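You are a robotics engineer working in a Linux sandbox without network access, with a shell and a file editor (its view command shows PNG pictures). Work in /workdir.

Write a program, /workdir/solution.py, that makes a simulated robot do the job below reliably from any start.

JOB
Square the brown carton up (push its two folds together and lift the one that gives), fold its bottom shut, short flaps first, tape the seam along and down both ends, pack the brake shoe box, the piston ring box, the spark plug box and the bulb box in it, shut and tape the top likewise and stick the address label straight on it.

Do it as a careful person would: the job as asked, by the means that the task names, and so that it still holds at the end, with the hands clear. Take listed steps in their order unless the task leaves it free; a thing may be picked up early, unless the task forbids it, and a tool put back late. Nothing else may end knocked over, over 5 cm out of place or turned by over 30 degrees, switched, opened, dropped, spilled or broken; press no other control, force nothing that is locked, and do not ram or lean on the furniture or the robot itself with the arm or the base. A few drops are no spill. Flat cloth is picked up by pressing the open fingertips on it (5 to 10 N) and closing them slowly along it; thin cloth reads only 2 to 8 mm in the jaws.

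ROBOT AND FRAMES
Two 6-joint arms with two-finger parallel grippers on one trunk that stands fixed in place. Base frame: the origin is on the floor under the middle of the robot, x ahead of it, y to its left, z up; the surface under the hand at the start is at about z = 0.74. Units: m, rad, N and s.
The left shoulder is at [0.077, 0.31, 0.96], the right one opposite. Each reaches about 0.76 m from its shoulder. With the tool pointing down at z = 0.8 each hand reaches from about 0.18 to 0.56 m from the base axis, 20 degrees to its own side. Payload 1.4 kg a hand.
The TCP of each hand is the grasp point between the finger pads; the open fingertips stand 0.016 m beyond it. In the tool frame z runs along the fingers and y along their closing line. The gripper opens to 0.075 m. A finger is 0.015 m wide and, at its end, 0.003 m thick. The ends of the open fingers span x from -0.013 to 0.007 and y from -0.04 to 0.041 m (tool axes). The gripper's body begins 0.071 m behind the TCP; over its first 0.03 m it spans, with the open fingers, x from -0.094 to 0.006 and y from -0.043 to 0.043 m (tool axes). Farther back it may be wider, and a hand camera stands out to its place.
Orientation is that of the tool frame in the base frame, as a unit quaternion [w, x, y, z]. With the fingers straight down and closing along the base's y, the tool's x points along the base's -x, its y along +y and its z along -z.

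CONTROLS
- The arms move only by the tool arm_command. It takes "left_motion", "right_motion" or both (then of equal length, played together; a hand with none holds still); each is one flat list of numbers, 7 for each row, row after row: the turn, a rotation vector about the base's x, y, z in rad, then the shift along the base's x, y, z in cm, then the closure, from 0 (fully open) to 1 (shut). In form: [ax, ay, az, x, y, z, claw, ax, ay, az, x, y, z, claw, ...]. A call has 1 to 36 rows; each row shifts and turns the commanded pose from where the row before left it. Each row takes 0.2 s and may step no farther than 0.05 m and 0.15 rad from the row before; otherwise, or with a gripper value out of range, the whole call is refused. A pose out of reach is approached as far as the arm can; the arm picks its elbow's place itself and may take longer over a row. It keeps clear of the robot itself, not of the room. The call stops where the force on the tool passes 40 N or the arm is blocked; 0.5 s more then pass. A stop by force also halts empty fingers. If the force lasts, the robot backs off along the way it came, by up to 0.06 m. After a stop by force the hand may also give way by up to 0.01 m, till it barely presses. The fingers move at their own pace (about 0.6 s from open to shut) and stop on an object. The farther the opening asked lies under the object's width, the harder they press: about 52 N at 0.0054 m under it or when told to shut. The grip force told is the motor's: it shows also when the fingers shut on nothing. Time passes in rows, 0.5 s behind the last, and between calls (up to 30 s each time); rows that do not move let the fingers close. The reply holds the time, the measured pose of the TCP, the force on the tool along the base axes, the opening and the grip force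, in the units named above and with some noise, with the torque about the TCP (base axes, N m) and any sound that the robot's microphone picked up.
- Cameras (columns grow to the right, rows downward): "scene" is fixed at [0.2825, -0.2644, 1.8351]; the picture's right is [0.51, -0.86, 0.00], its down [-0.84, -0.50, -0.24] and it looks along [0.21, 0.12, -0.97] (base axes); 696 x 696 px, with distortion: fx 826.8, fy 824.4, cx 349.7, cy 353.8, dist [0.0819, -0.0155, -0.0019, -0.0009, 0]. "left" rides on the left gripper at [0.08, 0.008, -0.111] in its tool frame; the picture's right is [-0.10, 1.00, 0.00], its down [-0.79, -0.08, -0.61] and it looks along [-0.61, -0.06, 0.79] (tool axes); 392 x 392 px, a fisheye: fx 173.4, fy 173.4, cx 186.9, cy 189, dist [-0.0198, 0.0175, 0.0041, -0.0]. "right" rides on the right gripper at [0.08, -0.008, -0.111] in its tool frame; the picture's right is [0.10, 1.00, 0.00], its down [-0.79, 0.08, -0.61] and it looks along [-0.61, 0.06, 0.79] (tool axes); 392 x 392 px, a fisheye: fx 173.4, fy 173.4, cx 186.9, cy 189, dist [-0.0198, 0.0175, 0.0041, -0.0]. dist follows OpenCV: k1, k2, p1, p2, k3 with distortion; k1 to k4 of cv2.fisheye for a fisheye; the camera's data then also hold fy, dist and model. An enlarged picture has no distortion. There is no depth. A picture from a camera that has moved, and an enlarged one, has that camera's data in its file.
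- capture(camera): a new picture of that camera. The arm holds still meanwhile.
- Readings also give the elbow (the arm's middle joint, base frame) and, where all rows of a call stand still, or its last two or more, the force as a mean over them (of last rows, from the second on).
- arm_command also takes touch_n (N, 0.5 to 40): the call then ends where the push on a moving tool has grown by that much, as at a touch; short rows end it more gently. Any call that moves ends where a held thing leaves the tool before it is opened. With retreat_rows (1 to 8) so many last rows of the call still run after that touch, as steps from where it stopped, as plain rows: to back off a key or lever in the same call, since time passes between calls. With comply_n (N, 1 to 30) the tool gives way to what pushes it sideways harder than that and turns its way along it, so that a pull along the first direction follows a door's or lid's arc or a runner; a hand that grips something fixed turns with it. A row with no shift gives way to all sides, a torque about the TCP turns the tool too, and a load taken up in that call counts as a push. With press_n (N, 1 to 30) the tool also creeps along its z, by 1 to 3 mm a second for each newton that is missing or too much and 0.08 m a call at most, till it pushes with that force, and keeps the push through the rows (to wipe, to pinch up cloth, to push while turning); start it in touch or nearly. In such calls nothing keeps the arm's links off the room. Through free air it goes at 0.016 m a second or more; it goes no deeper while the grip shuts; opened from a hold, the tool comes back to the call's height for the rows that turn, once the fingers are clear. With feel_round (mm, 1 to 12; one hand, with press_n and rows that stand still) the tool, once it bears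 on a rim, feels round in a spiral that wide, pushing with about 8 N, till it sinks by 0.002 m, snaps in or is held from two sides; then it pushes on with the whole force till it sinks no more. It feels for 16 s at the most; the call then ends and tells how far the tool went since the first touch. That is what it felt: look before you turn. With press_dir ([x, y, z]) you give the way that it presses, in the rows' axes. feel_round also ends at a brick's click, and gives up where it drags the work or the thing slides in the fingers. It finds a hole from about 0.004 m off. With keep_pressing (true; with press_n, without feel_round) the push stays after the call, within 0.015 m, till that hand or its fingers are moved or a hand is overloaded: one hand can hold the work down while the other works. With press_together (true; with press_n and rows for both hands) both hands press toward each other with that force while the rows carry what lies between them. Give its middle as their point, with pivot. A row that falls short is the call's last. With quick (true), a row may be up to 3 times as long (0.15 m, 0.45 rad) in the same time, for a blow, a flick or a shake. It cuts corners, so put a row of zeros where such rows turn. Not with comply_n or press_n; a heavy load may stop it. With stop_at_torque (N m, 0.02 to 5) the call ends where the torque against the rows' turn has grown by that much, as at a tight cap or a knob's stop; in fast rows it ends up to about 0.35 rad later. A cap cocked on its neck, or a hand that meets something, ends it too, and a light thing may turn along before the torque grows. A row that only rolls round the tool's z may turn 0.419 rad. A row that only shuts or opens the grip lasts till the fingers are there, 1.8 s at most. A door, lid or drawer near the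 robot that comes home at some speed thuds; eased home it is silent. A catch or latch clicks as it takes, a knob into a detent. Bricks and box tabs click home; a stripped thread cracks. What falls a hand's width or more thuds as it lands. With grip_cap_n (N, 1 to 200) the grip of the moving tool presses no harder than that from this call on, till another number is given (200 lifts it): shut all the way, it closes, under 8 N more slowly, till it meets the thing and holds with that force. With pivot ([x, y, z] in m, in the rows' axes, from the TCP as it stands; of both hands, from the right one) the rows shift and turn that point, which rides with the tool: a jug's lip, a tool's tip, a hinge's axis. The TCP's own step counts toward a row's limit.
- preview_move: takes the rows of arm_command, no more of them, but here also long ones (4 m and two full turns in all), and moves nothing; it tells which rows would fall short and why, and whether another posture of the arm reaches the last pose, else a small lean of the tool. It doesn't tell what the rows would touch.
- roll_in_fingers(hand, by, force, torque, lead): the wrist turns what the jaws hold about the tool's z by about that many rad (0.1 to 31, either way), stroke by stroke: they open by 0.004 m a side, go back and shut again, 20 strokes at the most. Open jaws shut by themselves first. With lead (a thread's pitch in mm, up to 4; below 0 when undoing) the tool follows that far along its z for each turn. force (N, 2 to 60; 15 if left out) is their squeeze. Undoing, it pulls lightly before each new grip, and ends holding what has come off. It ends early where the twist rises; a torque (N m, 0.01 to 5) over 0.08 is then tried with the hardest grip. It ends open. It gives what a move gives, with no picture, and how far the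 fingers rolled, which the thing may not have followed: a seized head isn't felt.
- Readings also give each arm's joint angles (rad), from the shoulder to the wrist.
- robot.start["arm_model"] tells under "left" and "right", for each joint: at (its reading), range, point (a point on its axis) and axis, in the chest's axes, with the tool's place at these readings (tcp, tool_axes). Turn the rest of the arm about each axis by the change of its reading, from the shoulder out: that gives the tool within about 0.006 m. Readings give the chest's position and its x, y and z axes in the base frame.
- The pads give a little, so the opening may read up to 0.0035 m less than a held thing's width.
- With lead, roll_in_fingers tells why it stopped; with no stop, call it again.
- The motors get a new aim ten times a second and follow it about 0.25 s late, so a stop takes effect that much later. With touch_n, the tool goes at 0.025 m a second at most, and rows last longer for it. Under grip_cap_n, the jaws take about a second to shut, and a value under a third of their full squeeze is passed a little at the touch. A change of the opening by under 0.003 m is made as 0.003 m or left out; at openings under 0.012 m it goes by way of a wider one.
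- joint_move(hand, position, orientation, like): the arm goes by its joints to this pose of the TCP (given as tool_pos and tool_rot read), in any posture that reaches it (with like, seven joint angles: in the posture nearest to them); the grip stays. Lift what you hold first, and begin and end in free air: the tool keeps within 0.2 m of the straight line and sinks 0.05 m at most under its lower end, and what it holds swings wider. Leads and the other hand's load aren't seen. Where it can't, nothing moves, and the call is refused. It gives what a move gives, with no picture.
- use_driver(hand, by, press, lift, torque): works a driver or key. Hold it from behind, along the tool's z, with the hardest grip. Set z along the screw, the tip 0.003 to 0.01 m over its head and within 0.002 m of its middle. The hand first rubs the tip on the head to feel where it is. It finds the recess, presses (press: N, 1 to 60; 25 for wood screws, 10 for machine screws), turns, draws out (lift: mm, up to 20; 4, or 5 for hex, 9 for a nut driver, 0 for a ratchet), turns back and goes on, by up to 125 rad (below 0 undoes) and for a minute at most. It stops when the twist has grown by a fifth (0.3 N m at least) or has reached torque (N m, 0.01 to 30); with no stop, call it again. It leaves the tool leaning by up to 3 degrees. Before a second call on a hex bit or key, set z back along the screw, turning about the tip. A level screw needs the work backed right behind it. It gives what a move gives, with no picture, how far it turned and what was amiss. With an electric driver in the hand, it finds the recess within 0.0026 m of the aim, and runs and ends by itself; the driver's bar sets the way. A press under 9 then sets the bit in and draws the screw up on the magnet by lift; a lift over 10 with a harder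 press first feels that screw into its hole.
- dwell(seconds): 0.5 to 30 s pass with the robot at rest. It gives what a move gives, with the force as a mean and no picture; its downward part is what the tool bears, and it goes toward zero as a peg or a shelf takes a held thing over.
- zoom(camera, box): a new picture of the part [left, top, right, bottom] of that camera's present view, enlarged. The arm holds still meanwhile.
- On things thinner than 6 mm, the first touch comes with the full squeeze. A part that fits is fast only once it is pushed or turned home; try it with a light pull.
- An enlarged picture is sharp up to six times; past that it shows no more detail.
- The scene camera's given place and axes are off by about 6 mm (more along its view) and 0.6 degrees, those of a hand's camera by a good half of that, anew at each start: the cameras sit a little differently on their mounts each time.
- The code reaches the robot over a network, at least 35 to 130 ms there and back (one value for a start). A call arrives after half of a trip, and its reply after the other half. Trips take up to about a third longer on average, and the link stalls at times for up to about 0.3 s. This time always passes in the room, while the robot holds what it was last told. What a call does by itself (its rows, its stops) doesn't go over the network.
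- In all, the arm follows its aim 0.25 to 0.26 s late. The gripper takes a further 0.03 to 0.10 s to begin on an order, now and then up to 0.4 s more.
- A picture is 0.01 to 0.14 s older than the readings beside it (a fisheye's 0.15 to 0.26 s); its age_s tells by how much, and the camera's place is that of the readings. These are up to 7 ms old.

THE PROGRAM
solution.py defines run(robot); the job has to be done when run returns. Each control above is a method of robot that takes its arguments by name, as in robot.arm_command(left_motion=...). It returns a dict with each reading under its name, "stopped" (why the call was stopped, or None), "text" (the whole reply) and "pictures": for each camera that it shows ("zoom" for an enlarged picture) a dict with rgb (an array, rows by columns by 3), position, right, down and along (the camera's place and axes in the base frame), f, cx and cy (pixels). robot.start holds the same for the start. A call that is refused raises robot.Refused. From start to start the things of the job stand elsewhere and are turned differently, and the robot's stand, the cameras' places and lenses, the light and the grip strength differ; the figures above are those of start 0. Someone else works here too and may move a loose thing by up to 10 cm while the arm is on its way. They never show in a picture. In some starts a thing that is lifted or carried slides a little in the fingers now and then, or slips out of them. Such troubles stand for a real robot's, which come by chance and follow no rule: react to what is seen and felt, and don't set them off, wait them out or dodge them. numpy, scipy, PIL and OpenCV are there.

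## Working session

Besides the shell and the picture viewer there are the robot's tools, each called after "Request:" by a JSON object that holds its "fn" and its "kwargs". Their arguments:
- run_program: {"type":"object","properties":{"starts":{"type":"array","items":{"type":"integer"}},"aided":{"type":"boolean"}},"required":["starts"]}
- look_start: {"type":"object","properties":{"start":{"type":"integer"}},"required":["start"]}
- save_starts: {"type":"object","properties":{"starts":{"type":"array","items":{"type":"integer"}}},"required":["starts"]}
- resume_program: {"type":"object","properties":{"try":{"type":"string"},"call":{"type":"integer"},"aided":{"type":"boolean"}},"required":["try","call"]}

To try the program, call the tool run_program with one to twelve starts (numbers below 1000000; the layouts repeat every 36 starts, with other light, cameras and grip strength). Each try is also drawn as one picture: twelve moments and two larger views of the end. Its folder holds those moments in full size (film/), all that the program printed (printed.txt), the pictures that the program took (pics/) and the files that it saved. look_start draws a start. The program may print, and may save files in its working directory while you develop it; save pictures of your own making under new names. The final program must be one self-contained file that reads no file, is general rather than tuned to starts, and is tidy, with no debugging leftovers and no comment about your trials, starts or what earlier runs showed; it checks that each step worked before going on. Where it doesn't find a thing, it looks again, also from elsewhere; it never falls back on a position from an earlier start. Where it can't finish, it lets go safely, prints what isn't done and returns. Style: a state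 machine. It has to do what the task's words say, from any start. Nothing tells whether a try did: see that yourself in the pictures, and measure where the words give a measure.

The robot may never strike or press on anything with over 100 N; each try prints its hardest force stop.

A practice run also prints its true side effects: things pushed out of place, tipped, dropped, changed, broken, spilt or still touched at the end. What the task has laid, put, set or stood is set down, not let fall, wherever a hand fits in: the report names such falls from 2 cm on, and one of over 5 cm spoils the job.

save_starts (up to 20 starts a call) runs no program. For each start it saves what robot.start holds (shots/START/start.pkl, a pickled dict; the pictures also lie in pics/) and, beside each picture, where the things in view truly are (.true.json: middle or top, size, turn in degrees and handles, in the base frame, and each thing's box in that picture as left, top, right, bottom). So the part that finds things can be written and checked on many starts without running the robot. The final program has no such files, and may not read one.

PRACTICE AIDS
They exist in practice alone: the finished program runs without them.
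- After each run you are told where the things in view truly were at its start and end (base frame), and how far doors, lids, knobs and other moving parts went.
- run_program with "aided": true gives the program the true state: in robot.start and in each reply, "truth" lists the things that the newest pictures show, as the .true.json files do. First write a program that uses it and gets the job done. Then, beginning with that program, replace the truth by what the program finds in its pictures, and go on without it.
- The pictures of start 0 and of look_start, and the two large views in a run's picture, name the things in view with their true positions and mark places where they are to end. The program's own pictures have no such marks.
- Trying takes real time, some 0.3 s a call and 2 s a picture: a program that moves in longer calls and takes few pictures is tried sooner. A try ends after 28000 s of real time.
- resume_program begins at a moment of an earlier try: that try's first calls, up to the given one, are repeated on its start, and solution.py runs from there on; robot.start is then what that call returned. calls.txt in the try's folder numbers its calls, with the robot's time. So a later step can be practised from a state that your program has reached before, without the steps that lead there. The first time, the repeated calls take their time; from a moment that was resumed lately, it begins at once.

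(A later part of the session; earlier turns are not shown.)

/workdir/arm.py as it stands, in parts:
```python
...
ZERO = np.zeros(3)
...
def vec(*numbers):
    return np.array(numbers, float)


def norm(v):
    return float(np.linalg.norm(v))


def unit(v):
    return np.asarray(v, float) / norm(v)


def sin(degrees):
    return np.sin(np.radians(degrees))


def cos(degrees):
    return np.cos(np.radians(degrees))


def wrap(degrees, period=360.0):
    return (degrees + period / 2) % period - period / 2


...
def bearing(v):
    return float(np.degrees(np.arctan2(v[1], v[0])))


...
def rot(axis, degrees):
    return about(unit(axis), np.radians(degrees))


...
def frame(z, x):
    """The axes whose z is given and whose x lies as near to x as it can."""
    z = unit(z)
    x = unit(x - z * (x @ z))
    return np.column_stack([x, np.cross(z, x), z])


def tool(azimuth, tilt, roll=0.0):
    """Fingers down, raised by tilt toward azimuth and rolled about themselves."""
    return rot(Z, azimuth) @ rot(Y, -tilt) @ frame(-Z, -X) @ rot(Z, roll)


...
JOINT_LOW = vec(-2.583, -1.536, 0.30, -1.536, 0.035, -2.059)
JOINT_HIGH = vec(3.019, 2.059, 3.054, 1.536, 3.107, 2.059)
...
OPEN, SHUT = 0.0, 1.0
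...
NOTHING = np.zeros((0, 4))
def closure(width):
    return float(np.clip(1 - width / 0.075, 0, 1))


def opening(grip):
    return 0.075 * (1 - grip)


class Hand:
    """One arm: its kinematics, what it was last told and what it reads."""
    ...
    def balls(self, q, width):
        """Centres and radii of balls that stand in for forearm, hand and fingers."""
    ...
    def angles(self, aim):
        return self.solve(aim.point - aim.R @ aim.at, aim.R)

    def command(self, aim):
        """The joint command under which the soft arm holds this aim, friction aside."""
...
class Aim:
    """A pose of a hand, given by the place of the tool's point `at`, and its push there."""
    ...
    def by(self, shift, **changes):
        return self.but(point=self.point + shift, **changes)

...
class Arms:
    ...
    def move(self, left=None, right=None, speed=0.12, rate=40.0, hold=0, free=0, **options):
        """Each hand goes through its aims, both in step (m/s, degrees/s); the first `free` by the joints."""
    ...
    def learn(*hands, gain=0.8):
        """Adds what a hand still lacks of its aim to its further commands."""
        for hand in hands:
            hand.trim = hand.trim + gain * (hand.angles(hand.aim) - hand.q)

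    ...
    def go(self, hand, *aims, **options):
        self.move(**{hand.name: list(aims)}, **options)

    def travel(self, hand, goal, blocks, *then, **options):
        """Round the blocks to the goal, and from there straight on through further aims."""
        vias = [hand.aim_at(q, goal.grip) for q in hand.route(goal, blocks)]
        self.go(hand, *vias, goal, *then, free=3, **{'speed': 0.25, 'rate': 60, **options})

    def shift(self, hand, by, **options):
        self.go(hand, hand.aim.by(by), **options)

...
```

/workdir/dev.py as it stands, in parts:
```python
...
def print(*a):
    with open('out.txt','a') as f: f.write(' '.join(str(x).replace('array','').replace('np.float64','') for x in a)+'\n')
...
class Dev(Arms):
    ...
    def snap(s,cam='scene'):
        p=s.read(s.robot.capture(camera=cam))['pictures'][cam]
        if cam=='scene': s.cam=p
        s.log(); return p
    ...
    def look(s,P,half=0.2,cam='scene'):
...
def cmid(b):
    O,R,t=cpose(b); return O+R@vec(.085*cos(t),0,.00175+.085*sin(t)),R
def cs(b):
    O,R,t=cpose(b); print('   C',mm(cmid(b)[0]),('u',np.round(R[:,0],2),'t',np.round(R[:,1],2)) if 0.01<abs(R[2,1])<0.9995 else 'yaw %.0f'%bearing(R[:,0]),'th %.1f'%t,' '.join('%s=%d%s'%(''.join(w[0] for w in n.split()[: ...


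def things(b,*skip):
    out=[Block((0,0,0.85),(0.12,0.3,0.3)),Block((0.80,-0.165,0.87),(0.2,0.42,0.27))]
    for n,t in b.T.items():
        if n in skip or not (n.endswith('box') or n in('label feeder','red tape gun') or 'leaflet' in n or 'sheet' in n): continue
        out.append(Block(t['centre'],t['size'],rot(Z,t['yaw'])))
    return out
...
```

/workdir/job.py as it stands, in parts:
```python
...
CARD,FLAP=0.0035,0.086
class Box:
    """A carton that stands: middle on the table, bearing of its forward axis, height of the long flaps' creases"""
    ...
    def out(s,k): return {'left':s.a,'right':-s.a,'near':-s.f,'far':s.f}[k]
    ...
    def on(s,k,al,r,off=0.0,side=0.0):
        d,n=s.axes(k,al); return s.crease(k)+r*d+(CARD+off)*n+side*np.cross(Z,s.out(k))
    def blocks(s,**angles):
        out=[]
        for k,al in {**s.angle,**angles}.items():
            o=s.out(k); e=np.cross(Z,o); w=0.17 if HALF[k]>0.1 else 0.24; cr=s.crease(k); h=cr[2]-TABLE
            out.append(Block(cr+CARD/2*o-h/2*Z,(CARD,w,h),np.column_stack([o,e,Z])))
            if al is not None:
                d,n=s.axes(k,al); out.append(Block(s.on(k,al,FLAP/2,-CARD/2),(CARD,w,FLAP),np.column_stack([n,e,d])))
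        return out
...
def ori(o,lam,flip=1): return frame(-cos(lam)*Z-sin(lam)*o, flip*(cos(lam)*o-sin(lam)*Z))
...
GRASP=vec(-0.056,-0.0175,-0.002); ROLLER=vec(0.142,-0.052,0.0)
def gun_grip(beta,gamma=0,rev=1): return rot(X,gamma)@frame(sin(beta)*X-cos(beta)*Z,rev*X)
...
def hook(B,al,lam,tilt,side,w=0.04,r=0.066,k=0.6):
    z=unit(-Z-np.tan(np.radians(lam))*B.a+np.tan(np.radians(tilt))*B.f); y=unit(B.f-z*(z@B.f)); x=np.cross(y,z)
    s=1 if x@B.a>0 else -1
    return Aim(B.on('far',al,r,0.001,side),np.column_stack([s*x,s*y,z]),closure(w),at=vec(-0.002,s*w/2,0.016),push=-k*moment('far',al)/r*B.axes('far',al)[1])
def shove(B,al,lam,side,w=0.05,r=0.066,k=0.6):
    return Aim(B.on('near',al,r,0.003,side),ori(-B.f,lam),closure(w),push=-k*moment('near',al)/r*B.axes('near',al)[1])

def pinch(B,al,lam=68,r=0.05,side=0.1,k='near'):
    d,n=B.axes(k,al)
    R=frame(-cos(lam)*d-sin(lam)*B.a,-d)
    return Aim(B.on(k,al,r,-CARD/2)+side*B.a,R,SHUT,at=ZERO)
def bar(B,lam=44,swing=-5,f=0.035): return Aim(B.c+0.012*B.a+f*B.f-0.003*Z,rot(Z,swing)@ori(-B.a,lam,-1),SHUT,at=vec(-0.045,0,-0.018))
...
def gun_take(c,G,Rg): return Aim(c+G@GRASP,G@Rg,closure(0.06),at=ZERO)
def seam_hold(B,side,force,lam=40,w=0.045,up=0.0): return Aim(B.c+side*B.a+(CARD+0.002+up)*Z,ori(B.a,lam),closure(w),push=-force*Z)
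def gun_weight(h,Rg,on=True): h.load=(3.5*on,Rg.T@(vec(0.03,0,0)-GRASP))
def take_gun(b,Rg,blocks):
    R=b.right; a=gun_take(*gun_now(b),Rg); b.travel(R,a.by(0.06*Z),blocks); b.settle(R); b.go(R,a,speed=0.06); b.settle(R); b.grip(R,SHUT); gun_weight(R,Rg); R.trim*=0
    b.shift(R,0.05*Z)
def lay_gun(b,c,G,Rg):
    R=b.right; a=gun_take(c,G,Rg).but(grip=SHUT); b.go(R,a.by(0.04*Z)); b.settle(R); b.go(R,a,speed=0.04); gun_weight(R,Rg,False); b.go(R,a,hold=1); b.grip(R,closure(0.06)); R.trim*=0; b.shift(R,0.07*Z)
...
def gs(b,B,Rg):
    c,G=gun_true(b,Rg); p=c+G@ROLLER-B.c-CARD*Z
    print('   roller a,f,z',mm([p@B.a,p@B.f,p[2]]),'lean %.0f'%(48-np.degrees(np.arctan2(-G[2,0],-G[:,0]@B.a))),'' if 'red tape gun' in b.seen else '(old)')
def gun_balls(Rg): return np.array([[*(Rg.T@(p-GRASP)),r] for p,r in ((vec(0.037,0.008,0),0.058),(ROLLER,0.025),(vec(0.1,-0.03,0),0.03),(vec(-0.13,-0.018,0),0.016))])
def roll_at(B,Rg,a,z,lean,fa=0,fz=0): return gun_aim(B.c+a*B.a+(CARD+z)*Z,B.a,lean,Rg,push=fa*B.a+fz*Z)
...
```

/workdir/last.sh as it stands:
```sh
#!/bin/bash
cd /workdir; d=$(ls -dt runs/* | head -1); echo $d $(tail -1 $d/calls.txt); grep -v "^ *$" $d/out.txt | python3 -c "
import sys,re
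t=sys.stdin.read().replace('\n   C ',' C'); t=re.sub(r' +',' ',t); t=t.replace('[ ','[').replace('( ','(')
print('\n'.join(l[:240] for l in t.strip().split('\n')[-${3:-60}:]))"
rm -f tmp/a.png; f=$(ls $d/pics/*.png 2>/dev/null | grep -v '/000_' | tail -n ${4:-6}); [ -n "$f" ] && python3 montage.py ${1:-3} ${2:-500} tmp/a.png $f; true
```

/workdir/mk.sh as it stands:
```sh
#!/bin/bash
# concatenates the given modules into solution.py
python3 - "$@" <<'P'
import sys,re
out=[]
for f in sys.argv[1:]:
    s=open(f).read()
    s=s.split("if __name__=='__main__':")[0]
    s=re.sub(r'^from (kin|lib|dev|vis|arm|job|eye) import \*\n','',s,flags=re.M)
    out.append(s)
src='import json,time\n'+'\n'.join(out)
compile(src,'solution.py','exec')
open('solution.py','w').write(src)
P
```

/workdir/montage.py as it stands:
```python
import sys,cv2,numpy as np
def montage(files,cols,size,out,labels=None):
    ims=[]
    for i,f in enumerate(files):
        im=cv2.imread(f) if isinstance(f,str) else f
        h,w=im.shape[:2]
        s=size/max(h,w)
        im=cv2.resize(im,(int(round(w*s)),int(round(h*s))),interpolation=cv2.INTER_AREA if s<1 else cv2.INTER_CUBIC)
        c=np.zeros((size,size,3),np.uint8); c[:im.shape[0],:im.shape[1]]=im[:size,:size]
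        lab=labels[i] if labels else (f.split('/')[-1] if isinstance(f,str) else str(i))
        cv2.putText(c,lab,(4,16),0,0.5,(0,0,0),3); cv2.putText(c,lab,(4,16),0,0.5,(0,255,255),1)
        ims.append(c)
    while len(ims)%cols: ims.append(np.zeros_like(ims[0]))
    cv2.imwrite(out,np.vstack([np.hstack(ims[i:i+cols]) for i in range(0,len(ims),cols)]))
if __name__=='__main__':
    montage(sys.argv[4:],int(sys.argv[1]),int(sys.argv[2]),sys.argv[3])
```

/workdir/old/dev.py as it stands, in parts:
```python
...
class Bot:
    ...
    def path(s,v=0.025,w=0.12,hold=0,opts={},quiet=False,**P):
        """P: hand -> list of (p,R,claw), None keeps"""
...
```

```bash
cd /workdir; for r in 022 024 033 038 039 043 044 046 048; do echo "=== $r"; d=$(ls -d runs/${r}_*); awk '/^@guard/{p=1} p' $d/solution.py; done
```

```text
=== 022
@guard
def run(b):
    O,R,t=cpose(b); u,w,_=R.T; O[2]=TABLE
    A=O-0.121*u; B=O+0.12*u; C=B+0.171*u
    RL=lambda a: frame(-Z+0.1*w+np.tan(np.radians(a))*u,-w); RR=lambda a: frame(-Z-np.tan(np.radians(a))*u+0.2*w,-w)
    l=Aim(A-0.015*u,RL(15),SHUT); r=Aim(C+0.015*u,RR(5),SHUT)
    b.move(l.by(0.1*Z),r.by(0.1*Z),free=True)
    b.move(l.by(0.02*Z),r.by(0.02*Z),hold=2)
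    b.move(l.but(push=-4*Z),r.but(push=-4*Z),hold=1,speed=0.04)
    zl,zr=[h.point()[2]-TABLE for h in b.hands]
    def go(th,f,al,ar):
        c=B+0.174*(cos(th)*u+sin(th)*Z)+zr*Z; d=unit(A-c)
        b.move(Aim(A-0.003*u+zl*Z,RL(al),push=f*u*0.95-9*Z),Aim(c,RR(ar),push=f*d-(4*Z if th<1 else 0)),speed=0.06,hold=1)
        print('   ',(th,f,al,ar),b.T['brown carton']['centre'],b.T['left wall']['now'],b.T['back wall']['now'])
    b.move(Aim(A+0.003*u+zl*Z,RL(15),push=-1*Z),Aim(C-0.003*u+zr*Z,RR(5),push=-1*Z),speed=0.03)
    go(0,8,15,5)
    for al,ar in ((15,5),(15,-5),(15,-15),(5,-15),(5,-5),(5,5),(-5,0)):
        go(14,18,al,ar)
        if cpose(b)[2]>6: break
    else: return
    b.look(O+0.08*u,0.35)
    for th,f in ((25,18),(35,14),(45,10),(60,8),(75,7),(90,6),(100,6)):
        go(th,f,np.interp(th,[14,60],[al,58]),np.interp(th,[14,60],[ar,0]))
    b.look(O+0.08*u,0.35)
    b.go(b.right,b.right.aim.by(0.05*u+0.02*Z,push=ZERO)); cs(b); b.wait(5); cs(b)
    b.look(O+0.08*u,0.35)
=== 024
@guard
def run(b):
    O,R,t=cpose(b); u,w,_=R.T; u=unit(u*[1,1,0]); O[2]=TABLE
    def th(): return b.T['left wall']['now'],b.T['brown carton']['centre']
    l,r=b.left.aim,b.right.aim
    fl=l.push*[1,1,0]-0.4*7*Z*0
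    b.move([l.by(0.012*Z,push=fl+2*Z),l.by(0.012*Z+0.11*u,push=fl+2*Z),l.by(0.11*u)],[r.by(0.012*Z),r.by(0.012*Z+0.11*u),r.by(0.11*u)],speed=0.06); cs(b)
    O=O+0.11*u; A=O-0.121*u; B=O+0.12*u
    def at(t,f):
        c=B+0.168*(cos(t)*u+sin(t)*Z)+0.004*(sin(t)*u-cos(t)*Z); return r.but(point=c,push=f)
    b.go(b.right,*[at(t,4*unit(-u-Z)) for t in (75,90,105,115)],speed=0.06); print(th())
    b.go(b.left,b.left.aim.by(-0.01*u+0.005*Z,push=ZERO),b.left.aim.by(-0.16*u+0.09*Z,push=ZERO)); print(th())
    for t in (130,145,160): b.go(b.right,at(t,-2*Z),speed=0.06); print(th())
    b.wait(5); b.look(O,0.3)
    for t in (145,130,115,100,90,80,70): b.go(b.right,at(t,ZERO),speed=0.06); print(th())
    b.shift(b.right,0.05*u+0.08*Z); o=[]
    for s in (0.5,2,8,16): b.wait(s); o.append(th()[0])
    print(o); cs(b)
=== 033
@guard
def run(b):
    stand_up(b,vec(0.31,-0.17,TABLE))
    b.wait(3); cs(b); b.look(vec(0.4,-0.17,0.9),0.3)
=== 038
@guard
def run(b):
    b.quiet=True; carry(b,true_box(b),b.left,'near',(0.35,-0.125),0); b.quiet=False
    B=true_box(b); l,r=pair_fold(b,B,((0,52),(15,50),(30,48),(50,45),(70,40),(90,33),(90,33)))
    b.travel(b.left,l[0].by(0.03*B.a+0.04*Z,push=ZERO),things(b)+B.blocks()); b.travel(b.right,r[0].by(-0.03*B.a+0.04*Z,push=ZERO),things(b)+B.blocks())
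    b.move(l[0].by(0.012*B.a,push=ZERO),r[0].by(-0.012*B.a,push=ZERO)); b.learn(*b.hands)
    b.move(l[0].but(push=ZERO),r[0].but(push=ZERO),speed=0.04); cs(b)
    for i in range(1,7): b.move(l[i],r[i],speed=0.05); cs(b); b.learn(*b.hands)
    b.look(B.c,0.2)
    for t in (5,15,30,30): b.wait(t); b.show(*b.hands); cs(b)
=== 039
@guard
def run(b):
    B=true_box(b); b.quiet=True
    off(b,B,95); b.wait(10); cs(b); b.wait(30); cs(b); b.quiet=False
    l,r=pair_fold(b,B,((70,40),(90,33),(110,28),(125,25)))
    for i in range(4): b.move(l[i].but(push=l[i].push*0.6),r[i].but(push=r[i].push*0.6),speed=0.05); cs(b); b.learn(*b.hands)
    b.wait(5); cs(b); b.quiet=True
    off(b,B,115); b.wait(10); cs(b); b.wait(30); cs(b)
=== 043
@guard
def run(b):
    b.quiet=True; B=true_box(b); L,R=b.hands
    b.move(L.aim.by(0.07*Z+0.03*Y),R.aim.by(0.07*Z-0.03*Y))
    b.travel(R,Aim(vec(0.3,-0.45,1.0),tool(0,30),SHUT),things(b)+B.blocks())
    B2=Box((0.38,-0.14),21,B.c[2]); a,c=pinch(B,0,63),pinch(B2,0,63); g=a.but(grip=closure(0.04))
    b.travel(L,g.by(-0.06*g.R[:,2]),things(b)+B.blocks(),g,speed=0.15); b.grip(L,SHUT)
    b.go(L,a.by(0.005*Z),c.by(0.005*Z),c,speed=0.08,rate=30); cs(b); B=B2; B.angle.update(left=76,right=76); b.quiet=False
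    b.travel(R,bar(B).by(0.06*Z),things(b)+B.blocks()); b.go(R,bar(B).but(push=-2*Z),speed=0.04); cs(b)
    def P(al): return pinch(B,al,63).but(push=-3*Z,twist=0.6*moment('far',al)*B.a)
    b.go(L,P(15),P(35),P(55),rate=25); cs(b)
    b.go(R,R.aim.by(0.1*Z,push=ZERO)); b.go(L,P(72),rate=25); cs(b); B.angle.update(near=72,left=90,right=90)
    s=shove(B,72,35,0.015,r=0.06)
    b.travel(R,s.by(0.04*Z,push=ZERO),things(b)+B.blocks()); b.go(R,s,speed=0.04); cs(b)
    b.go(L,L.aim.by(0.004*Z,push=ZERO,twist=ZERO,grip=closure(0.016)),hold=2); b.shift(L,-0.07*L.aim.R[:,2]); cs(b)
    b.go(R,shove(B,90,35,0.015,r=0.06).but(push=-18*Z),speed=0.04); cs(b); B.angle.update(near=90)
    l=[hook(B,al,40,np.interp(al,[0,70],[15,0]),0.065,0.045,0.063,0.9) for al in (0,15,30,45,60,75)]
    b.travel(L,l[0].by(0.015*B.f+0.045*Z,push=ZERO),things(b)+B.blocks(),l[0].by(0.012*B.f,push=ZERO))
    for x in l[1:]: b.go(L,x,speed=0.05); cs(b); b.learn(L)
    L.trim*=0; b.go(L,seam_hold(B,0.065,14),speed=0.04); cs(b)
    b.go(R,R.aim.by(0.05*Z,push=ZERO)); cs(b)
    b.travel(R,Aim(vec(0.35,-0.52,0.92),tool(-30,20),OPEN),things(b)+B.blocks(left=None,right=None,near=90,far=90)); cs(b); b.look(B.c,0.2)
=== 044
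@guard
def run(b):
    B=true_box(b); L,R=b.hands; b.quiet=True
    l=[hook(B,al,40,np.interp(al,[0,70],[15,0]),0.065,w,0.063,0.9) for al,w in ((0,0.075),(15,0.06),(30,0.045),(45,0.045),(60,0.045),(75,0.045))]
    b.travel(L,l[0].by(0.04*B.f+0.05*Z,push=ZERO),things(b)+B.blocks(),l[0].by(0.04*B.f,push=ZERO)); b.quiet=False
    for x in l[1:]: b.go(L,x,speed=0.05); cs(b); b.learn(L)
    L.trim*=0; b.go(L,seam_hold(B,0.065,14),speed=0.04); cs(b)
    b.go(R,R.aim.by(0.05*Z,push=ZERO)); cs(b); bl=things(b,'red tape gun')+B.blocks(left=None,right=None,near=90,far=90); b.quiet=True
    b.travel(R,Aim(vec(0.35,-0.52,0.92),tool(-30,20),OPEN),bl); b.snap('right')
    Rg=gun_grip(10,0,-1); take_gun(b,Rg,bl); G=rot(Z,42); lay_gun(b,vec(0.37,-0.53,0.767)-G@GRASP,G,Rg); b.snap('right'); print(b.T['red tape gun'])
    Rg=gun_grip(18,-5); take_gun(b,Rg,bl); b.show(R); b.shift(R,0.15*Z); cs(b)
    b.go(R,R.aim); b.look(B.c,0.2); b.snap('right')
=== 046
@guard
def run(b):
    B=true_box(b); L,R=b.hands; Rg=gun_grip(18,-5)
    A=lambda a,z,*r,**k: roll_at(B,Rg,a+0.012,z+0.004,*r,**k).by(0.004*B.f)
    for x in (A(-0.133,0.012,-48,fa=3),A(-0.115,0.016,-40),A(-0.105,0.012,-32,fz=-7),A(-0.07,0.012,-25,fz=-7),A(-0.03,0.012,-25,fz=-7)):
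        b.go(R,x,speed=0.04,rate=20); gs(b,B,Rg)
    cs(b); b.look(B.c-0.08*B.a,0.12); tapes(b); b.look(B.c-0.08*B.a,0.12,'left')
=== 048
@guard
def run(b):
    B=true_box(b); L,R=b.hands; Rg=gun_grip(18,-5); bl=things(b,'red tape gun')+B.blocks(left=None,right=None,near=90,far=90)
    A=lambda a,z,*r,**k: roll_at(B,Rg,a+0.012,z+0.004,*r,**k).by(0.008*B.f)
    b.quiet=True; b.go(R,A(0.03,0.04,-25),A(0.03,0.016,-25)); b.quiet=False
    for x in (A(0.03,0.012,-25,fz=-4),A(0.06,0.012,-25,fz=-4),A(0.085,0.012,-25,fz=-4)):
        b.go(R,x,speed=0.04,rate=20); gs(b,B,Rg)
    b.quiet=True; b.go(R,A(0.085,0.05,-25),A(-0.18,0.05,-40),A(-0.17,-0.04,-60)); cs(b)
    b.travel(L,seam_hold(B,0.06,0,up=0.03),bl,seam_hold(B,0.06,0),seam_hold(B,0.06,16),speed=0.1); b.quiet=False
    for x in (A(-0.135,-0.04,-60),A(-0.135,-0.04,-60,fa=3),A(-0.135,-0.04,-60,fa=6),A(-0.135,-0.028,-60,fa=6),A(-0.135,-0.016,-60,fa=6),A(-0.135,-0.006,-60,fa=6),A(-0.17,-0.006,-60)):
        b.go(R,x,speed=0.04,rate=20); gs(b,B,Rg)
    cs(b); b.look(B.c-0.12*B.a-0.03*Z,0.12,'right')
```

```bash
cd /workdir; ls runs/048_start20 runs/048_start20/film; cat runs/048_start20/out.txt | cut -c1-200; cat runs/048_start20/printed.txt | head; ls shots/20 shots/20/pics
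```

```text
runs/048_start20:
calls.txt
film
film.png
log.pkl
out.txt
pics
printed.txt
solution.py

runs/048_start20/film:
00_399s.png
01_399s.png
02_399s.png
03_420s.png
04_420s.png
05_420s.png
06_420s.png
07_420s.png
08_420s.png
09_442s.png
10_442s.png
11_442s.png
resumed 047_start20 138 dt -0.10 d 0.004
#140 | r [350 -89 939] e[-9  2 -7] r[-1  1  1] F[ 1  2 -2] w21.7
   roller a,f,z [46 -1 14] lean -23 
  note ['heard: rip']
#141 | r [342 -64 935] e[ -6  -1 -12] r[-2  1  2] F[ 0 -4 -4] w21.7
   roller a,f,z [72  1  9] lean -22 
#142 | r [335 -41 935] e[ -5  -1 -11] r[-2  1  1] F[-1 -4 -4] w21.7
   roller a,f,z [96  3  9] lean -22 
  note ['heard: snap']
   C [ 367 -133  876] yaw -69 th 88.0 bb=90 fb=90 ft=6? lb=90 rb=90 
#146 | r [ 417 -245  895] e[-1  0  1] r[ 0 -1  1] F[ 3 -2 -1] w21.7
   roller a,f,z [-134    8  -40] lean -56 
#147 | r [ 417 -243  894] e[-1  2  0] r[0 0 1] F[ 4 -6 -2] w21.7
   roller a,f,z [-133    6  -41] lean -56 
  note ['heard: rip']
#148 | r [ 414 -241  895] e[-4  4  1] r[0 0 1] F[ 4 -8 -3] w21.7
   roller a,f,z [-134    7  -41] lean -56 
  note ['heard: rip']
#149 | r [ 414 -240  904] e[-5  5 -3] r[0 0 1] F[ 1 -6 -7] w21.7
   roller a,f,z [-133    6  -33] lean -57 
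#150 | r [ 413 -240  915] e[-5  5 -4] r[0 0 1] F[ 0 -5 -8] w21.7
   roller a,f,z [-133    6  -22] lean -56 
  note ['heard: rip']
#151 | r [ 414 -240  925] e[-5  5 -3] r[0 0 1] F[ 2 -6 -7] w21.7
   roller a,f,z [-133    6  -12] lean -56 
#152 | r [ 423 -272  924] e[-8  5 -5] r[0 1 1] F[-4  4 -8] w21.7
   roller a,f,z [-163    3  -13] lean -57 
   C [ 366 -134  876] yaw -69 th 88.0 bb=90 fb=90 ft=6? lb=90 rb=90 
shots/20:
pics
start.pkl

shots/20/pics:
000_left.json
000_left.png
000_left.true.json
000_right.json
000_right.png
000_right.true.json
000_scene.json
000_scene.png
000_scene.true.json
```

View /workdir/start0/pics/000_scene.png

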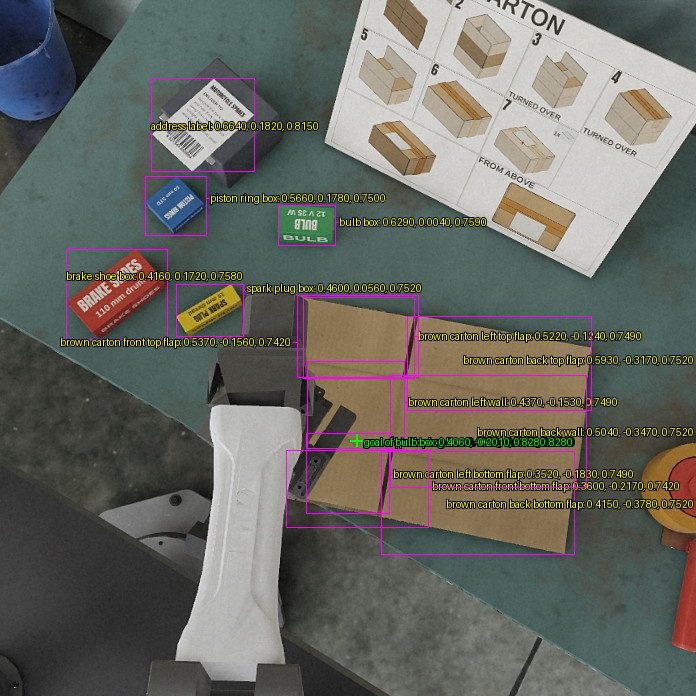

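View /workdir/runs/048_start20/film.png

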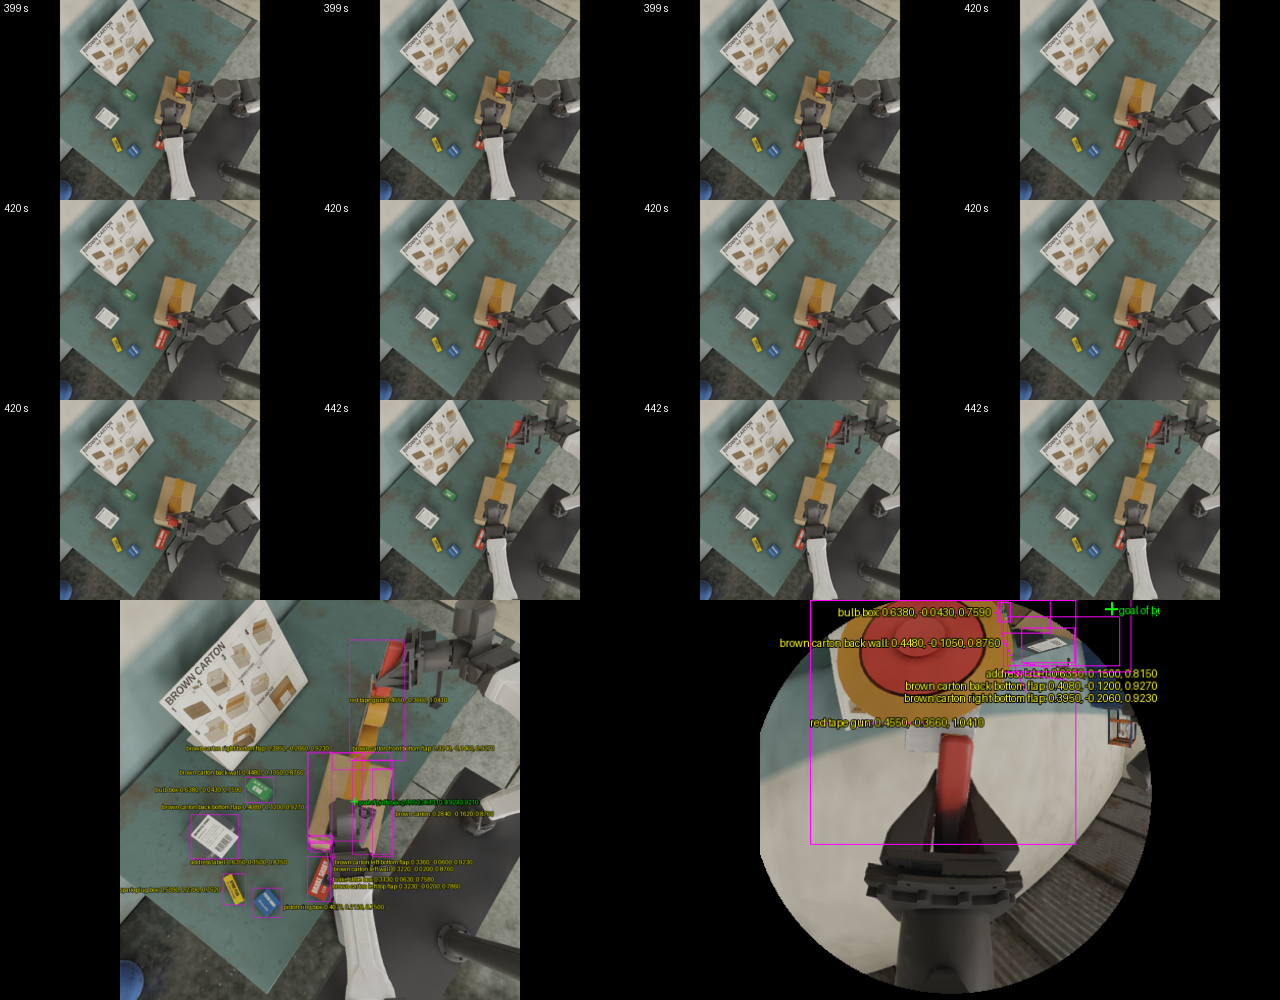

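```bash
cd /workdir; cat > tmp/t.py <<'E'
import sys; sys.path.insert(0,'/workdir')
from job import *
import builtins; P=builtins.print
L,R=Hand('left'),Hand('right'); L.other,R.other=R,L
def room(h,aims): return min(h.room(a) for a in aims)
Rg=gun_grip(18,-5); gun_weight(R,Rg,False)
for rim in (0.927,0.845):
  P('rim',rim,'   cols: shortL shortR pinch bar shove hook hold | wall top')
  for xy in ((0.36,-0.06),(0.36,-0.12),(0.42,-0.06),(0.42,-0.12)):
    for yaw in (-10,0,10,20):
        B=Box(xy,yaw,rim); r=[]
        for h,k in ((L,'left'),(R,'right')):
            r.append(room(h,[Aim(B.on(k,al,0.064,0.003),ori(B.out(k),lam),0.2) for al,lam in ((0,52),(30,48),(70,40),(90,33),(110,28))]))
        r.append(room(L,[pinch(B,al,63) for al in (0,35,72)]))
        r.append(room(R,[bar(B,f=0.01),bar(B,f=0.01).by(0.1*Z)]))
        r.append(room(R,[shove(B,al,35,0.015,r=0.06) for al in (72,90)]))
        r.append(room(L,[hook(B,al,40,np.interp(al,[0,70],[15,0]),0.065,0.045,0.063,0.9) for al in (0,30,75)]))
        r.append(room(L,[seam_hold(B,0.08,14)]))
        r.append(room(R,[roll_at(B,Rg,-0.135,z,-60,fa=7) for z in (-0.045,0)]))
        r.append(room(R,[roll_at(B,Rg,a,0.012,l,fz=-7) for a,l in ((-0.11,-35),(0.02,-25))]))
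        P(xy,'%3d'%yaw,' '.join('%4d'%x for x in r))
E
python3 tmp/t.py
```

```text
rim 0.927    cols: shortL shortR pinch bar shove hook hold | wall top
(0.36, -0.06) -10   25   28  -36  -24   36   26   32   28   23
(0.36, -0.06)   0   40   14   -1  -12   43   36   41   31   30
(0.36, -0.06)  10   46    0    7    0   48   43   48   37   39
(0.36, -0.06)  20   49  -14   16   13   51   49   53   37   50
(0.36, -0.12) -10   32   11  -28  -13   40   27   34   29   26
(0.36, -0.12)   0   39    0    6    0   45   37   43   34   35
(0.36, -0.12)  10   44  -11   13   12   47   44   49   33   45
(0.36, -0.12)  20   48  -23   25   14   45   49   53   26   56
(0.42, -0.06) -10   15   28  -59  -20   39   16   24   32   28
(0.42, -0.06)   0   33   11  -25   -8   45   28   35   37   37
(0.42, -0.06)  10   40   -6    6    5   50   38   43   45   47
(0.42, -0.06)  20   45  -30   13   13   52   45   50   39   58
(0.42, -0.12) -10   19   13  -50  -10   44   10   23   33   33
(0.42, -0.12)   0   29   -1    6    2   49   28   35   40   42
(0.42, -0.12)  10   37  -18   10   15   52   37   44   38   53
(0.42, -0.12)  20   42  -44   20    6   53   44   49   30   63
rim 0.845    cols: shortL shortR pinch bar shove hook hold | wall top
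(0.36, -0.06) -10   36   37  -26  -24   51   44   50    9   23
(0.36, -0.06)   0   40   26    8  -12   46   54   55   13   30
(0.36, -0.06)  10   43   11    7    0   43   55   49   20   36
(0.36, -0.06)  20   34    0   16   13   40   49   43   30   38
(0.36, -0.12) -10   39   22  -17  -13   40   45   51   10   26
(0.36, -0.12)   0   45    8    6    0   36   54   58   16   32
(0.36, -0.12)  10   47   -2   13   12   33   62   58   25   33
(0.36, -0.12)  20   40  -12   20   26   32   59   53   26   36
(0.42, -0.06) -10   33   37  -50  -20   57   35   40   14   28
(0.42, -0.06)   0   39   26  -13   -8   56   46   52   22   37
(0.42, -0.06)  10   45   11    6    5   53   55   58   31   43
(0.42, -0.06)  20   46   -7   13   18   51   62   56   39   47
(0.42, -0.12) -10   37   26  -41  -10   50   34   40   16   33
(0.42, -0.12)   0   42   11    6    2   46   46   52   24   38
(0.42, -0.12)  10   50    0   10   15   44   55   60   35   41
(0.42, -0.12)  20   51  -16   20   24   43   62   65   30   45
```

```bash
cd /workdir; cat > tmp/t.py <<'E'
import sys; sys.path.insert(0,'/workdir')
from job import *
import builtins; P=builtins.print
L,R=Hand('left'),Hand('right'); L.other,R.other=R,L
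def lim(h,aims):
    q=np.array([q for a in aims for q in (h.angles(a),h.command(a))]); m=np.degrees(np.minimum(q-JOINT_LOW,JOINT_HIGH-q)).min(0); return '%4d/%d'%(m.min(),m.argmin()+1)
def gap(a,c):
    c1,r1=L.balls(L.angles(a),opening(a.grip)); c2,r2=R.balls(R.angles(c),opening(c.grip))
    return (np.linalg.norm(c1[:,None]-c2,axis=-1)-r1[:,None]-r2).min()
Rg=gun_grip(18,-5); gun_weight(R,Rg,False)
for rim in (0.927,0.845):
  P('rim',rim,'F: shortL shortR(flip) gap | M: pinch bar shove hook | wall top')
  for xy in ((0.36,0.0),(0.36,-0.06),(0.36,-0.12),(0.42,-0.0),(0.42,-0.06),(0.42,-0.12)):
    for yaw in (-15,15):
        B=Box(xy,yaw,rim); r=[]
        pl=[Aim(B.on('left',al,0.064,0.003),ori(B.a,lam),0.2) for al,lam in ((0,52),(30,48),(70,45),(90,42),(110,40))]
        pr=[Aim(B.on('right',al,0.064,0.003),ori(-B.a,lam,-1 if yaw>0 else 1),0.2) for al,lam in ((0,45),(30,42),(70,35),(90,30),(110,20))]
        r+=[lim(L,pl),lim(R,pr),'%4d |'%(1000*min(gap(a,c) for a,c in zip(pl,pr)))]
        M=Box((xy[0],-xy[1]),-yaw,rim) if yaw<0 else B
        r.append(lim(L,[pinch(M,al,63) for al in (0,35,72)]))
        r.append(lim(R,[bar(M,f=0.01),bar(M,f=0.01).by(0.1*Z)]))
        r.append(lim(R,[shove(M,al,35,0.015,r=0.06) for al in (72,90)]))
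        r.append(lim(L,[hook(M,al,40,np.interp(al,[0,70],[15,0]),0.065,0.045,0.063,0.9) for al in (0,30,75)]))
        r.append(lim(R,[roll_at(B,Rg,-0.135,z,-60,fa=7) for z in (-0.045,0)]))
        r.append(lim(R,[roll_at(B,Rg,a,0.012,l,fz=-7) for a,l in ((-0.11,-35),(0.02,-25))]))
        P(xy,'%3d'%yaw,' '.join(r))
E
python3 tmp/t.py
```

```text
rim 0.927 F: shortL shortR(flip) gap | M: pinch bar shove hook | wall top
(0.36, 0.0) -15    4/4   39/4   45 |    6/5   -2/6   47/4   43/4   30/3    0/4
(0.36, 0.0)  15   45/5    9/4   50 |    6/5   -2/6   47/4   43/4   39/3   40/5
(0.36, -0.06) -15   15/4   31/4   45 |   -3/4  -10/6   43/4   37/4   25/2   20/5
(0.36, -0.06)  15   52/5    0/4   50 |   11/5    7/6   50/4   46/4   41/3   44/5
(0.36, -0.12) -15   24/4   18/4   45 |  -18/4  -17/6   36/4   30/4   27/2   23/5
(0.36, -0.12)  15   57/3   -8/4   50 |   19/5   19/6   46/3   47/4   29/5   50/5
(0.42, -0.0) -15   -6/4   34/4   45 |    6/5    2/6   48/4   39/4   32/3   -3/3
(0.42, -0.0)  15   43/5    0/4   50 |    6/5    2/6   48/4   39/4   49/3   47/5
(0.42, -0.06) -15    3/4   31/4   45 |  -12/4   -5/6   43/4   35/4   30/3   24/5
(0.42, -0.06)  15   49/5   -9/4   50 |    8/5   11/6   51/4   41/4   44/5   53/5
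(0.42, -0.12) -15   10/4   20/4   45 |  -26/4  -11/6   34/4   29/4   31/3   29/5
(0.42, -0.12)  15   55/5  -18/4   50 |   15/5   13/4   53/4   41/4   34/5   59/5
rim 0.845 F: shortL shortR(flip) gap | M: pinch bar shove hook | wall top
(0.36, 0.0) -15   19/6   41/3   45 |    6/5   -2/6   52/3   45/3   11/3   18/5
(0.36, 0.0)  15   36/3   19/6   50 |    6/5   -2/6   52/3   45/3   24/3   40/5
(0.36, -0.06) -15   33/4   42/3   45 |   11/4  -10/6   61/4   41/3    9/3   20/5
(0.36, -0.06)  15   38/3   16/4   50 |   11/5    7/6   41/3   52/3   25/3   37/3
(0.36, -0.12) -15   37/5   36/6   45 |   -5/4  -17/6   53/4   40/3    9/3   23/5
(0.36, -0.12)  15   43/3    7/4   50 |   19/5   19/6   32/3   62/3   29/5   35/3
(0.42, -0.0) -15   12/4   50/5   45 |    6/5    2/6   62/3   58/4   15/3   22/5
(0.42, -0.0)  15   43/5   16/4   50 |    6/5    2/6   62/3   58/4   35/3   47/5
(0.42, -0.06) -15   22/4   46/5   45 |    0/4   -5/6   60/4   53/4   12/3   24/5
(0.42, -0.06)  15   49/5    7/4   50 |    8/5   11/6   52/3   59/4   37/3   45/3
(0.42, -0.12) -15   29/4   38/6   45 |  -15/4  -11/6   52/4   47/4   13/3   29/5
(0.42, -0.12)  15   55/5   -1/4   50 |   15/5   22/6   43/3   59/4   34/5   43/3
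```

```bash
cd /workdir; cat >> job.py <<'E'

def straddle(h,B,B2,sa,sf,w=0.06,depth=0.024):
    """aims that carry a corner of B to that of B2"""
    best=None; delta=wrap(bearing(B2.f)-bearing(B.f)); Bs=[Box(B.c+k*(B2.c-B.c),bearing(B.f)+k*delta,B.c[2]) for k in np.linspace(0,1,5)]
    for s in (1,-1):
      for t in (0,8,16,24):
        aims=[]
        for C in Bs:
            b_=unit(sa*C.a+sf*C.f); corner=C.c+sa*0.1235*C.a+sf*0.0885*C.f; p=corner-b_*(w/2-0.008)+(CARD-depth)*Z
            rad=unit((p-h.base)*[1,1,0]); side=np.cross(Z,b_); lean=np.tan(np.radians(t))*rad; lean=lean-0.5*side*(lean@side)
            z=unit(-Z+lean); aims.append(Aim(p,frame(z,s*b_),closure(w),push=-3*unit(corner-C.c)))
        m=min(min(h.room(a,a.by(0.045*Z)) for a in aims),20)-t/4
        if best is None or m>best[0]: best=(m,aims,s,t)
    print(h.name,'straddle',round(best[0]),best[2:]); return best[1]
def turn_box(b,B,xy,delta):
    B2=Box(xy,bearing(B.f)+delta,B.c[2])
    sa,sf=min([(sa,sf) for sa in (1,-1) for sf in (1,-1)],key=lambda s:abs(wrap(bearing(s[0]*0.1235*B.a+s[1]*0.0885*B.f)+delta/2-118)))
    l,r=straddle(b.left,B,B2,sa,sf),straddle(b.right,B,B2,-sa,-sf); bl=things(b)+B.blocks(left=None,right=None,near=90,far=90)
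    off=lambda a,up:a.by(-0.025*unit(a.push)+up*Z,push=ZERO)
    b.travel(b.left,off(l[0],0.045),bl); b.travel(b.right,off(r[0],0.045),bl)
    b.move(off(l[0],0),off(r[0],0),speed=0.08); b.move(l[0],r[0],speed=0.04); cs(b)
    b.move(l[1:],r[1:],speed=0.07,rate=25); cs(b)
    b.move([off(l[-1],0),off(l[-1],0.045)],[off(r[-1],0),off(r[-1],0.045)],speed=0.08); cs(b)
def shut_blocks(b,B,*skip): return things(b,*skip)+B.blocks(left=None,right=None,near=90,far=90)
def box_now(b):
    c,R=cmid(b); n=R[:,2]*np.sign(R[0,2]); return Box(c,bearing(n),c[2]+0.0507)
E
cat > exp.py <<'E'
from job import *
@guard
def run(b):
    B=box_now(b); L,R=b.hands; Rg=gun_grip(18,-5); bl=shut_blocks(b,B,'red tape gun')
    R.carried=gun_balls(Rg); G=rot(Z,42); c=vec(0.37,-0.53,0.767)-G@GRASP
    b.quiet=True; b.shift(R,-0.06*B.a+0.02*Z); b.travel(R,gun_take(c,G,Rg).by(0.1*Z,grip=SHUT),bl); R.carried=NOTHING; lay_gun(b,c,G,Rg); b.snap('right'); print(b.T['red tape gun'])
    b.go(L,L.aim.by(0.05*Z,push=ZERO)); b.quiet=False
    turn_box(b,box_now(b),(0.38,-0.16),-90); b.snap()
    turn_box(b,box_now(b),(0.38,-0.14),-90); b.snap()
E
./mk.sh arm.py dev.py job.py exp.py
```

```text
(no output)
```

Request:
{"fn": "resume_program", "kwargs": {"try": "048_start20", "call": 159, "aided": true}}

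```text
start 20: the program ran to its end; ended at 497 s after 24 calls; force stops 0; side effects: none; picture: runs/049_start20/film.png
truly, at the start (base frame, m): brown carton middle [0.45, -0.165, 0.742], turned -90.0 degrees; brake shoe box middle [0.313, 0.063, 0.758], turned -77.0 degrees; brown carton inside top [0.405, -0.165, 0.828], turned -90.0 degrees; piston ring box middle [0.407, 0.212, 0.75], turned 168.0 degrees; spark plug box middle [0.509, 0.239, 0.752], turned 155.0 degrees; bulb box middle [0.638, -0.043, 0.759], turned 2.0 degrees; address label middle [0.635, 0.15, 0.815], turned -90.0 degrees; brown carton front bottom flap middle [0.356, -0.165, 0.742], turned to 0.0 degrees (shut 90.0, open 0.0); brown carton left bottom flap middle [0.36, -0.13, 0.749], turned to 0.0 degrees (shut 90.0, open 0.0); brown carton left wall middle [0.45, -0.13, 0.749], turned to 2.0 degrees (shut 90.0, open 0.0); brown carton back bottom flap middle [0.356, -0.335, 0.752], turned to 0.0 degrees (shut 90.0, open 0.0); brown carton back wall middle [0.45, -0.335, 0.752], turned to 178.0 degrees (shut 90.0, open 0.0); brown carton left top flap middle [0.54, -0.13, 0.749], turned to 0.0 degrees (shut 90.0, open 0.0); brown carton front top flap middle [0.544, -0.165, 0.742], turned to 0.0 degrees (shut 90.0, open 0.0); brown carton back top flap middle [0.544, -0.335, 0.752], turned to 0.0 degrees (shut 90.0, open 0.0); label feeder middle [0.661, 0.15, 0.777], turned -90.0 degrees
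truly, at the end (base frame, m): brown carton middle [0.454, -0.12, 0.876], turned 110.0 degrees; brake shoe box middle [0.313, 0.063, 0.758], turned -77.0 degrees; brown carton inside top [0.373, -0.15, 0.921], turned 110.0 degrees; piston ring box middle [0.407, 0.212, 0.75], turned 168.0 degrees; spark plug box middle [0.509, 0.239, 0.752], turned 155.0 degrees; bulb box middle [0.638, -0.043, 0.759], turned 2.0 degrees; address label middle [0.635, 0.15, 0.815], turned -90.0 degrees; brown carton left bottom flap middle [0.401, -0.221, 0.923], turned to 90.0 degrees (shut 90.0, open 0.0); brown carton right bottom flap middle [0.343, -0.074, 0.923], turned to 90.0 degrees (shut 90.0, open 0.0); brown carton left wall middle [0.414, -0.262, 0.876], turned to 88.1 degrees (shut 90.0, open 0.0); brown carton right wall middle [0.329, -0.033, 0.876], turned to 88.1 degrees (shut 90.0, open 0.0); brown carton back bottom flap middle [0.33, -0.16, 0.927], turned to 89.9 degrees (shut 90.0, open 0.0); brown carton front bottom flap middle [0.414, -0.135, 0.927], turned to 90.2 degrees (shut 90.0, open 0.0); brown carton back wall middle [0.29, -0.175, 0.876], turned to 91.9 degrees (shut 90.0, open 0.0); brown carton right top flap middle [0.33, -0.033, 0.787], turned to 0.0 degrees (shut 90.0, open 0.0); brown carton left top flap middle [0.414, -0.261, 0.787], turned to 0.5 degrees (shut 90.0, open 0.0)
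truly, parts that move: brown carton front bottom flap turns from 90 (shut) to 0 (open) degrees: 0 at the start, 0 to 90.3 on the way, 90.2 at the end; brown carton left bottom flap turns from 90 (shut) to 0 (open) degrees: 0 at the start, 0 to 90 on the way, 90 at the end; brown carton left wall turns from 90 (shut) to 0 (open) degrees: 2 at the start, 2 to 88.1 on the way, 88.1 at the end; brown carton back bottom flap turns from 90 (shut) to 0 (open) degrees: 0 at the start, 0 to 90.3 on the way, 89.9 at the end; brown carton back wall turns from 90 (shut) to 0 (open) degrees: 178 at the start, 91.9 to 178 on the way, 91.9 at the end; brown carton left top flap turns from 90 (shut) to 0 (open) degrees: 0 at the start, 0 to 0.5 on the way, 0.5 at the end; brown carton front top flap turns from 90 (shut) to 0 (open) degrees: 0 at the start, 0 to 2.6 on the way, 1.2 at the end; brown carton back top flap turns from 90 (shut) to 0 (open) degrees: 0 at the start, 0 to 1.4 on the way, 0.4 at the end
```

```bash
cd /workdir; ./last.sh 2 450 40 2
```

```text
runs/049_start20 183 496.9 s capture
resumed 048_start20 152 dt -0.10 d 0.004
 note ['heard: snap']
{'name': 'red tape gun', 'centre': [0.402, -0.479, 0.769], 'size': [0.307, 0.125, 0.058], 'yaw': 44.0, 'tilt': 0, 'foot_top_z': [0.74, 0.798], 'handles': [[0.347, -0.557, 0.769]]}
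left straddle -10 (1, 24)
right straddle 7 (-1, 24)
#163 | l [239 -47 952] e[0 -3 1] r[-1 0 -2] F[2 -5 1] w60.1
#164 | r [491 -217 950] e[-2 4 -2] r[0 0 0] F[0 0 -2] w59.8
#165 | l [236 -42 906] e[-3 2 0] r[1 0 0] F[1 0 2] w60.1 | r [488 -219 907] e[-5 2 1] r[0 1 0] F[0 0 2] w59.8
#166 | l [254 -52 908] e[-6 5 1] r[1 1 0] F[-8 8 0] w60.1 | r [476 -213 905] e[3 -6 -1] r[-1 -1 0] F[9 -2 0] w60.1 C[363 -135 877] yaw -71 th 88.1 bb=90 fb=90 lb=90 rb=90 
#167 | l [460 -55 911] e[5 -2 4] r[-2 -1 1] F[-4 8 -3] w60.1 | r [298 -267 906] e[-6 -1 -1] r[-1 0 1] F[0 -3 1] w60.1 C[379 -166 878] yaw -165 th 88.1 bb=90 fb=90 lb=90 rb=90 
 !limit left [0. 0. 5. 4. 0. 0.]
#168 | l [473 -37 936] e[4 -4 -16] r[-1 0 0] F[-2 1 1] w60.1 | r [293 -287 954] e[2 1 3] r[0 -1 0] F[0 2 -2] w59.8 C[385 -169 876] yaw -162 th 88.1 bb=90 fb=90 lb=90 rb=90 
left straddle 12 (1, 24)
right straddle 2 (-1, 24)
#170 | l [235 -124 946] e[-1 1 -6] r[1 0 -2] F[3 -6 1] w60.1
#171 | r [524 -212 950] e[-10 1 -2] r[0 1 -1] F[-8 -2 -3] w59.8
#172 | l [234 -124 906] e[-2 1 -1] r[1 0 0] F[0 -2 2] w60.1 | r [527 -213 906] e[-7 0 -1] r[0 1 0] F[3 0 1] w59.8
#173 | l [258 -130 910] e[-2 2 4] r[0 0 0] F[-4 8 -3] w60.1 | r [511 -210 903] e[1 -4 -4] r[-1 0 0] F[8 -1 1] w59.8 C[380 -173 877] yaw -161 th 88.1 bb=90 fb=90 lb=90 rb=90 
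#174 | l [409 -12 917] e[-8 3 10] r[0 1 1] F[-6 8 2] w60.1 | r [344 -273 907] e[0 -8 1] r[-3 -1 0] F[1 -3 1] w60.1 C[370 -147 879] yaw 112 th 88.1 bb=89 fb=90 lb=90 rb=90 
#175 | l [428 6 949] e[3 -3 -2] r[-1 0 0] F[-4 3 -2] w60.1 | r [337 -289 955] e[1 0 3] r[0 -2 0] F[0 0 -3] w59.8 C[372 -148 876] yaw 110 th 88.1 bb=89 fb=90 lb=90 rb=90
```

View /workdir/tmp/a.png

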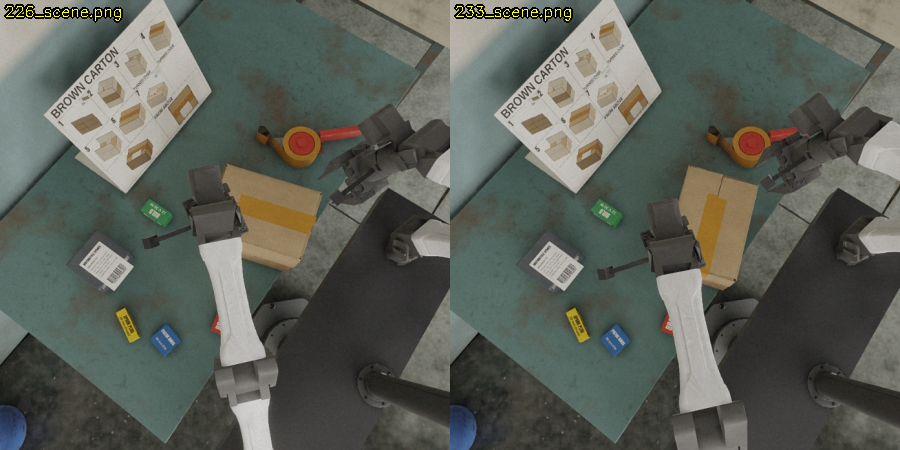

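```bash
cd /workdir; cat >> job.py <<'E'
def squeeze(B,c,pitch,side,swing=45,w=0.07,force=9):
    """hand on the end wall `side` (+1 left), the pair pointing `pitch` below forward"""
    d=cos(pitch)*B.f-sin(pitch)*Z; o=side*B.a
    z=cos(swing)*d-sin(swing)*o
    return Aim(c+(0.1235+0.003)*o,frame(z,sin(swing)*d+cos(swing)*o),closure(w),push=-force*o)
E
cat > exp.py <<'E'
from job import *
@guard
def run(b):
    B=box_now(b); L,R=b.hands; Rg=gun_grip(18,-5); bl=shut_blocks(b,B,'red tape gun'); b.quiet=True
    b.travel(L,seam_hold(B,0.055,0,50,up=0.03),bl,seam_hold(B,0.055,0,50),seam_hold(B,0.055,16,50),speed=0.1)
    take_gun(b,Rg,bl); R.carried=gun_balls(Rg)
    A=lambda a,z,*r,**k: roll_at(B,Rg,a+0.012,z+0.004,*r,**k).by(0.0*B.f)
    b.travel(R,A(-0.18,-0.055,-60),bl); b.learn(R); b.go(R,A(-0.14,-0.055,-60),speed=0.05); gs(b,B,Rg); R.trim*=0
    for x in [A(-0.135,z,-60,fa=7) for z in (-0.055,-0.04,-0.025,-0.01,0.005)]+[A(-0.14,0.025,-50),A(-0.11,0.03,-35),A(-0.11,0.012,-35)]+[A(a,0.012,np.interp(a,[-0.11,-0.07],[-35,-25]),fz=-7) for a in (-0.11,-0.08,-0.04,0.005)]:
        b.go(R,x,speed=0.04,rate=20); gs(b,B,Rg)
    cs(b); b.go(R,A(0.005,0.06,-25),A(-0.2,0.06,-40))
    G=rot(Z,42); c=vec(0.37,-0.53,0.767)-G@GRASP
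    b.travel(R,gun_take(c,G,Rg).by(0.1*Z,grip=SHUT),bl); R.carried=NOTHING; lay_gun(b,c,G,Rg)
    b.go(L,L.aim.by(0.05*Z,push=ZERO)); b.travel(L,Aim(vec(0.3,0.25,1.0),tool(0,30),OPEN),bl); cs(b); b.look(B.c,0.17)
    b.travel(R,Aim(B.c-0.25*B.a-0.02*Z-0.05*B.f,tool(60,50),OPEN),bl); b.look(B.c-0.12*B.a-0.03*Z,0.12,'right')
E
./mk.sh arm.py dev.py job.py exp.py
```

```text
(no output)
```

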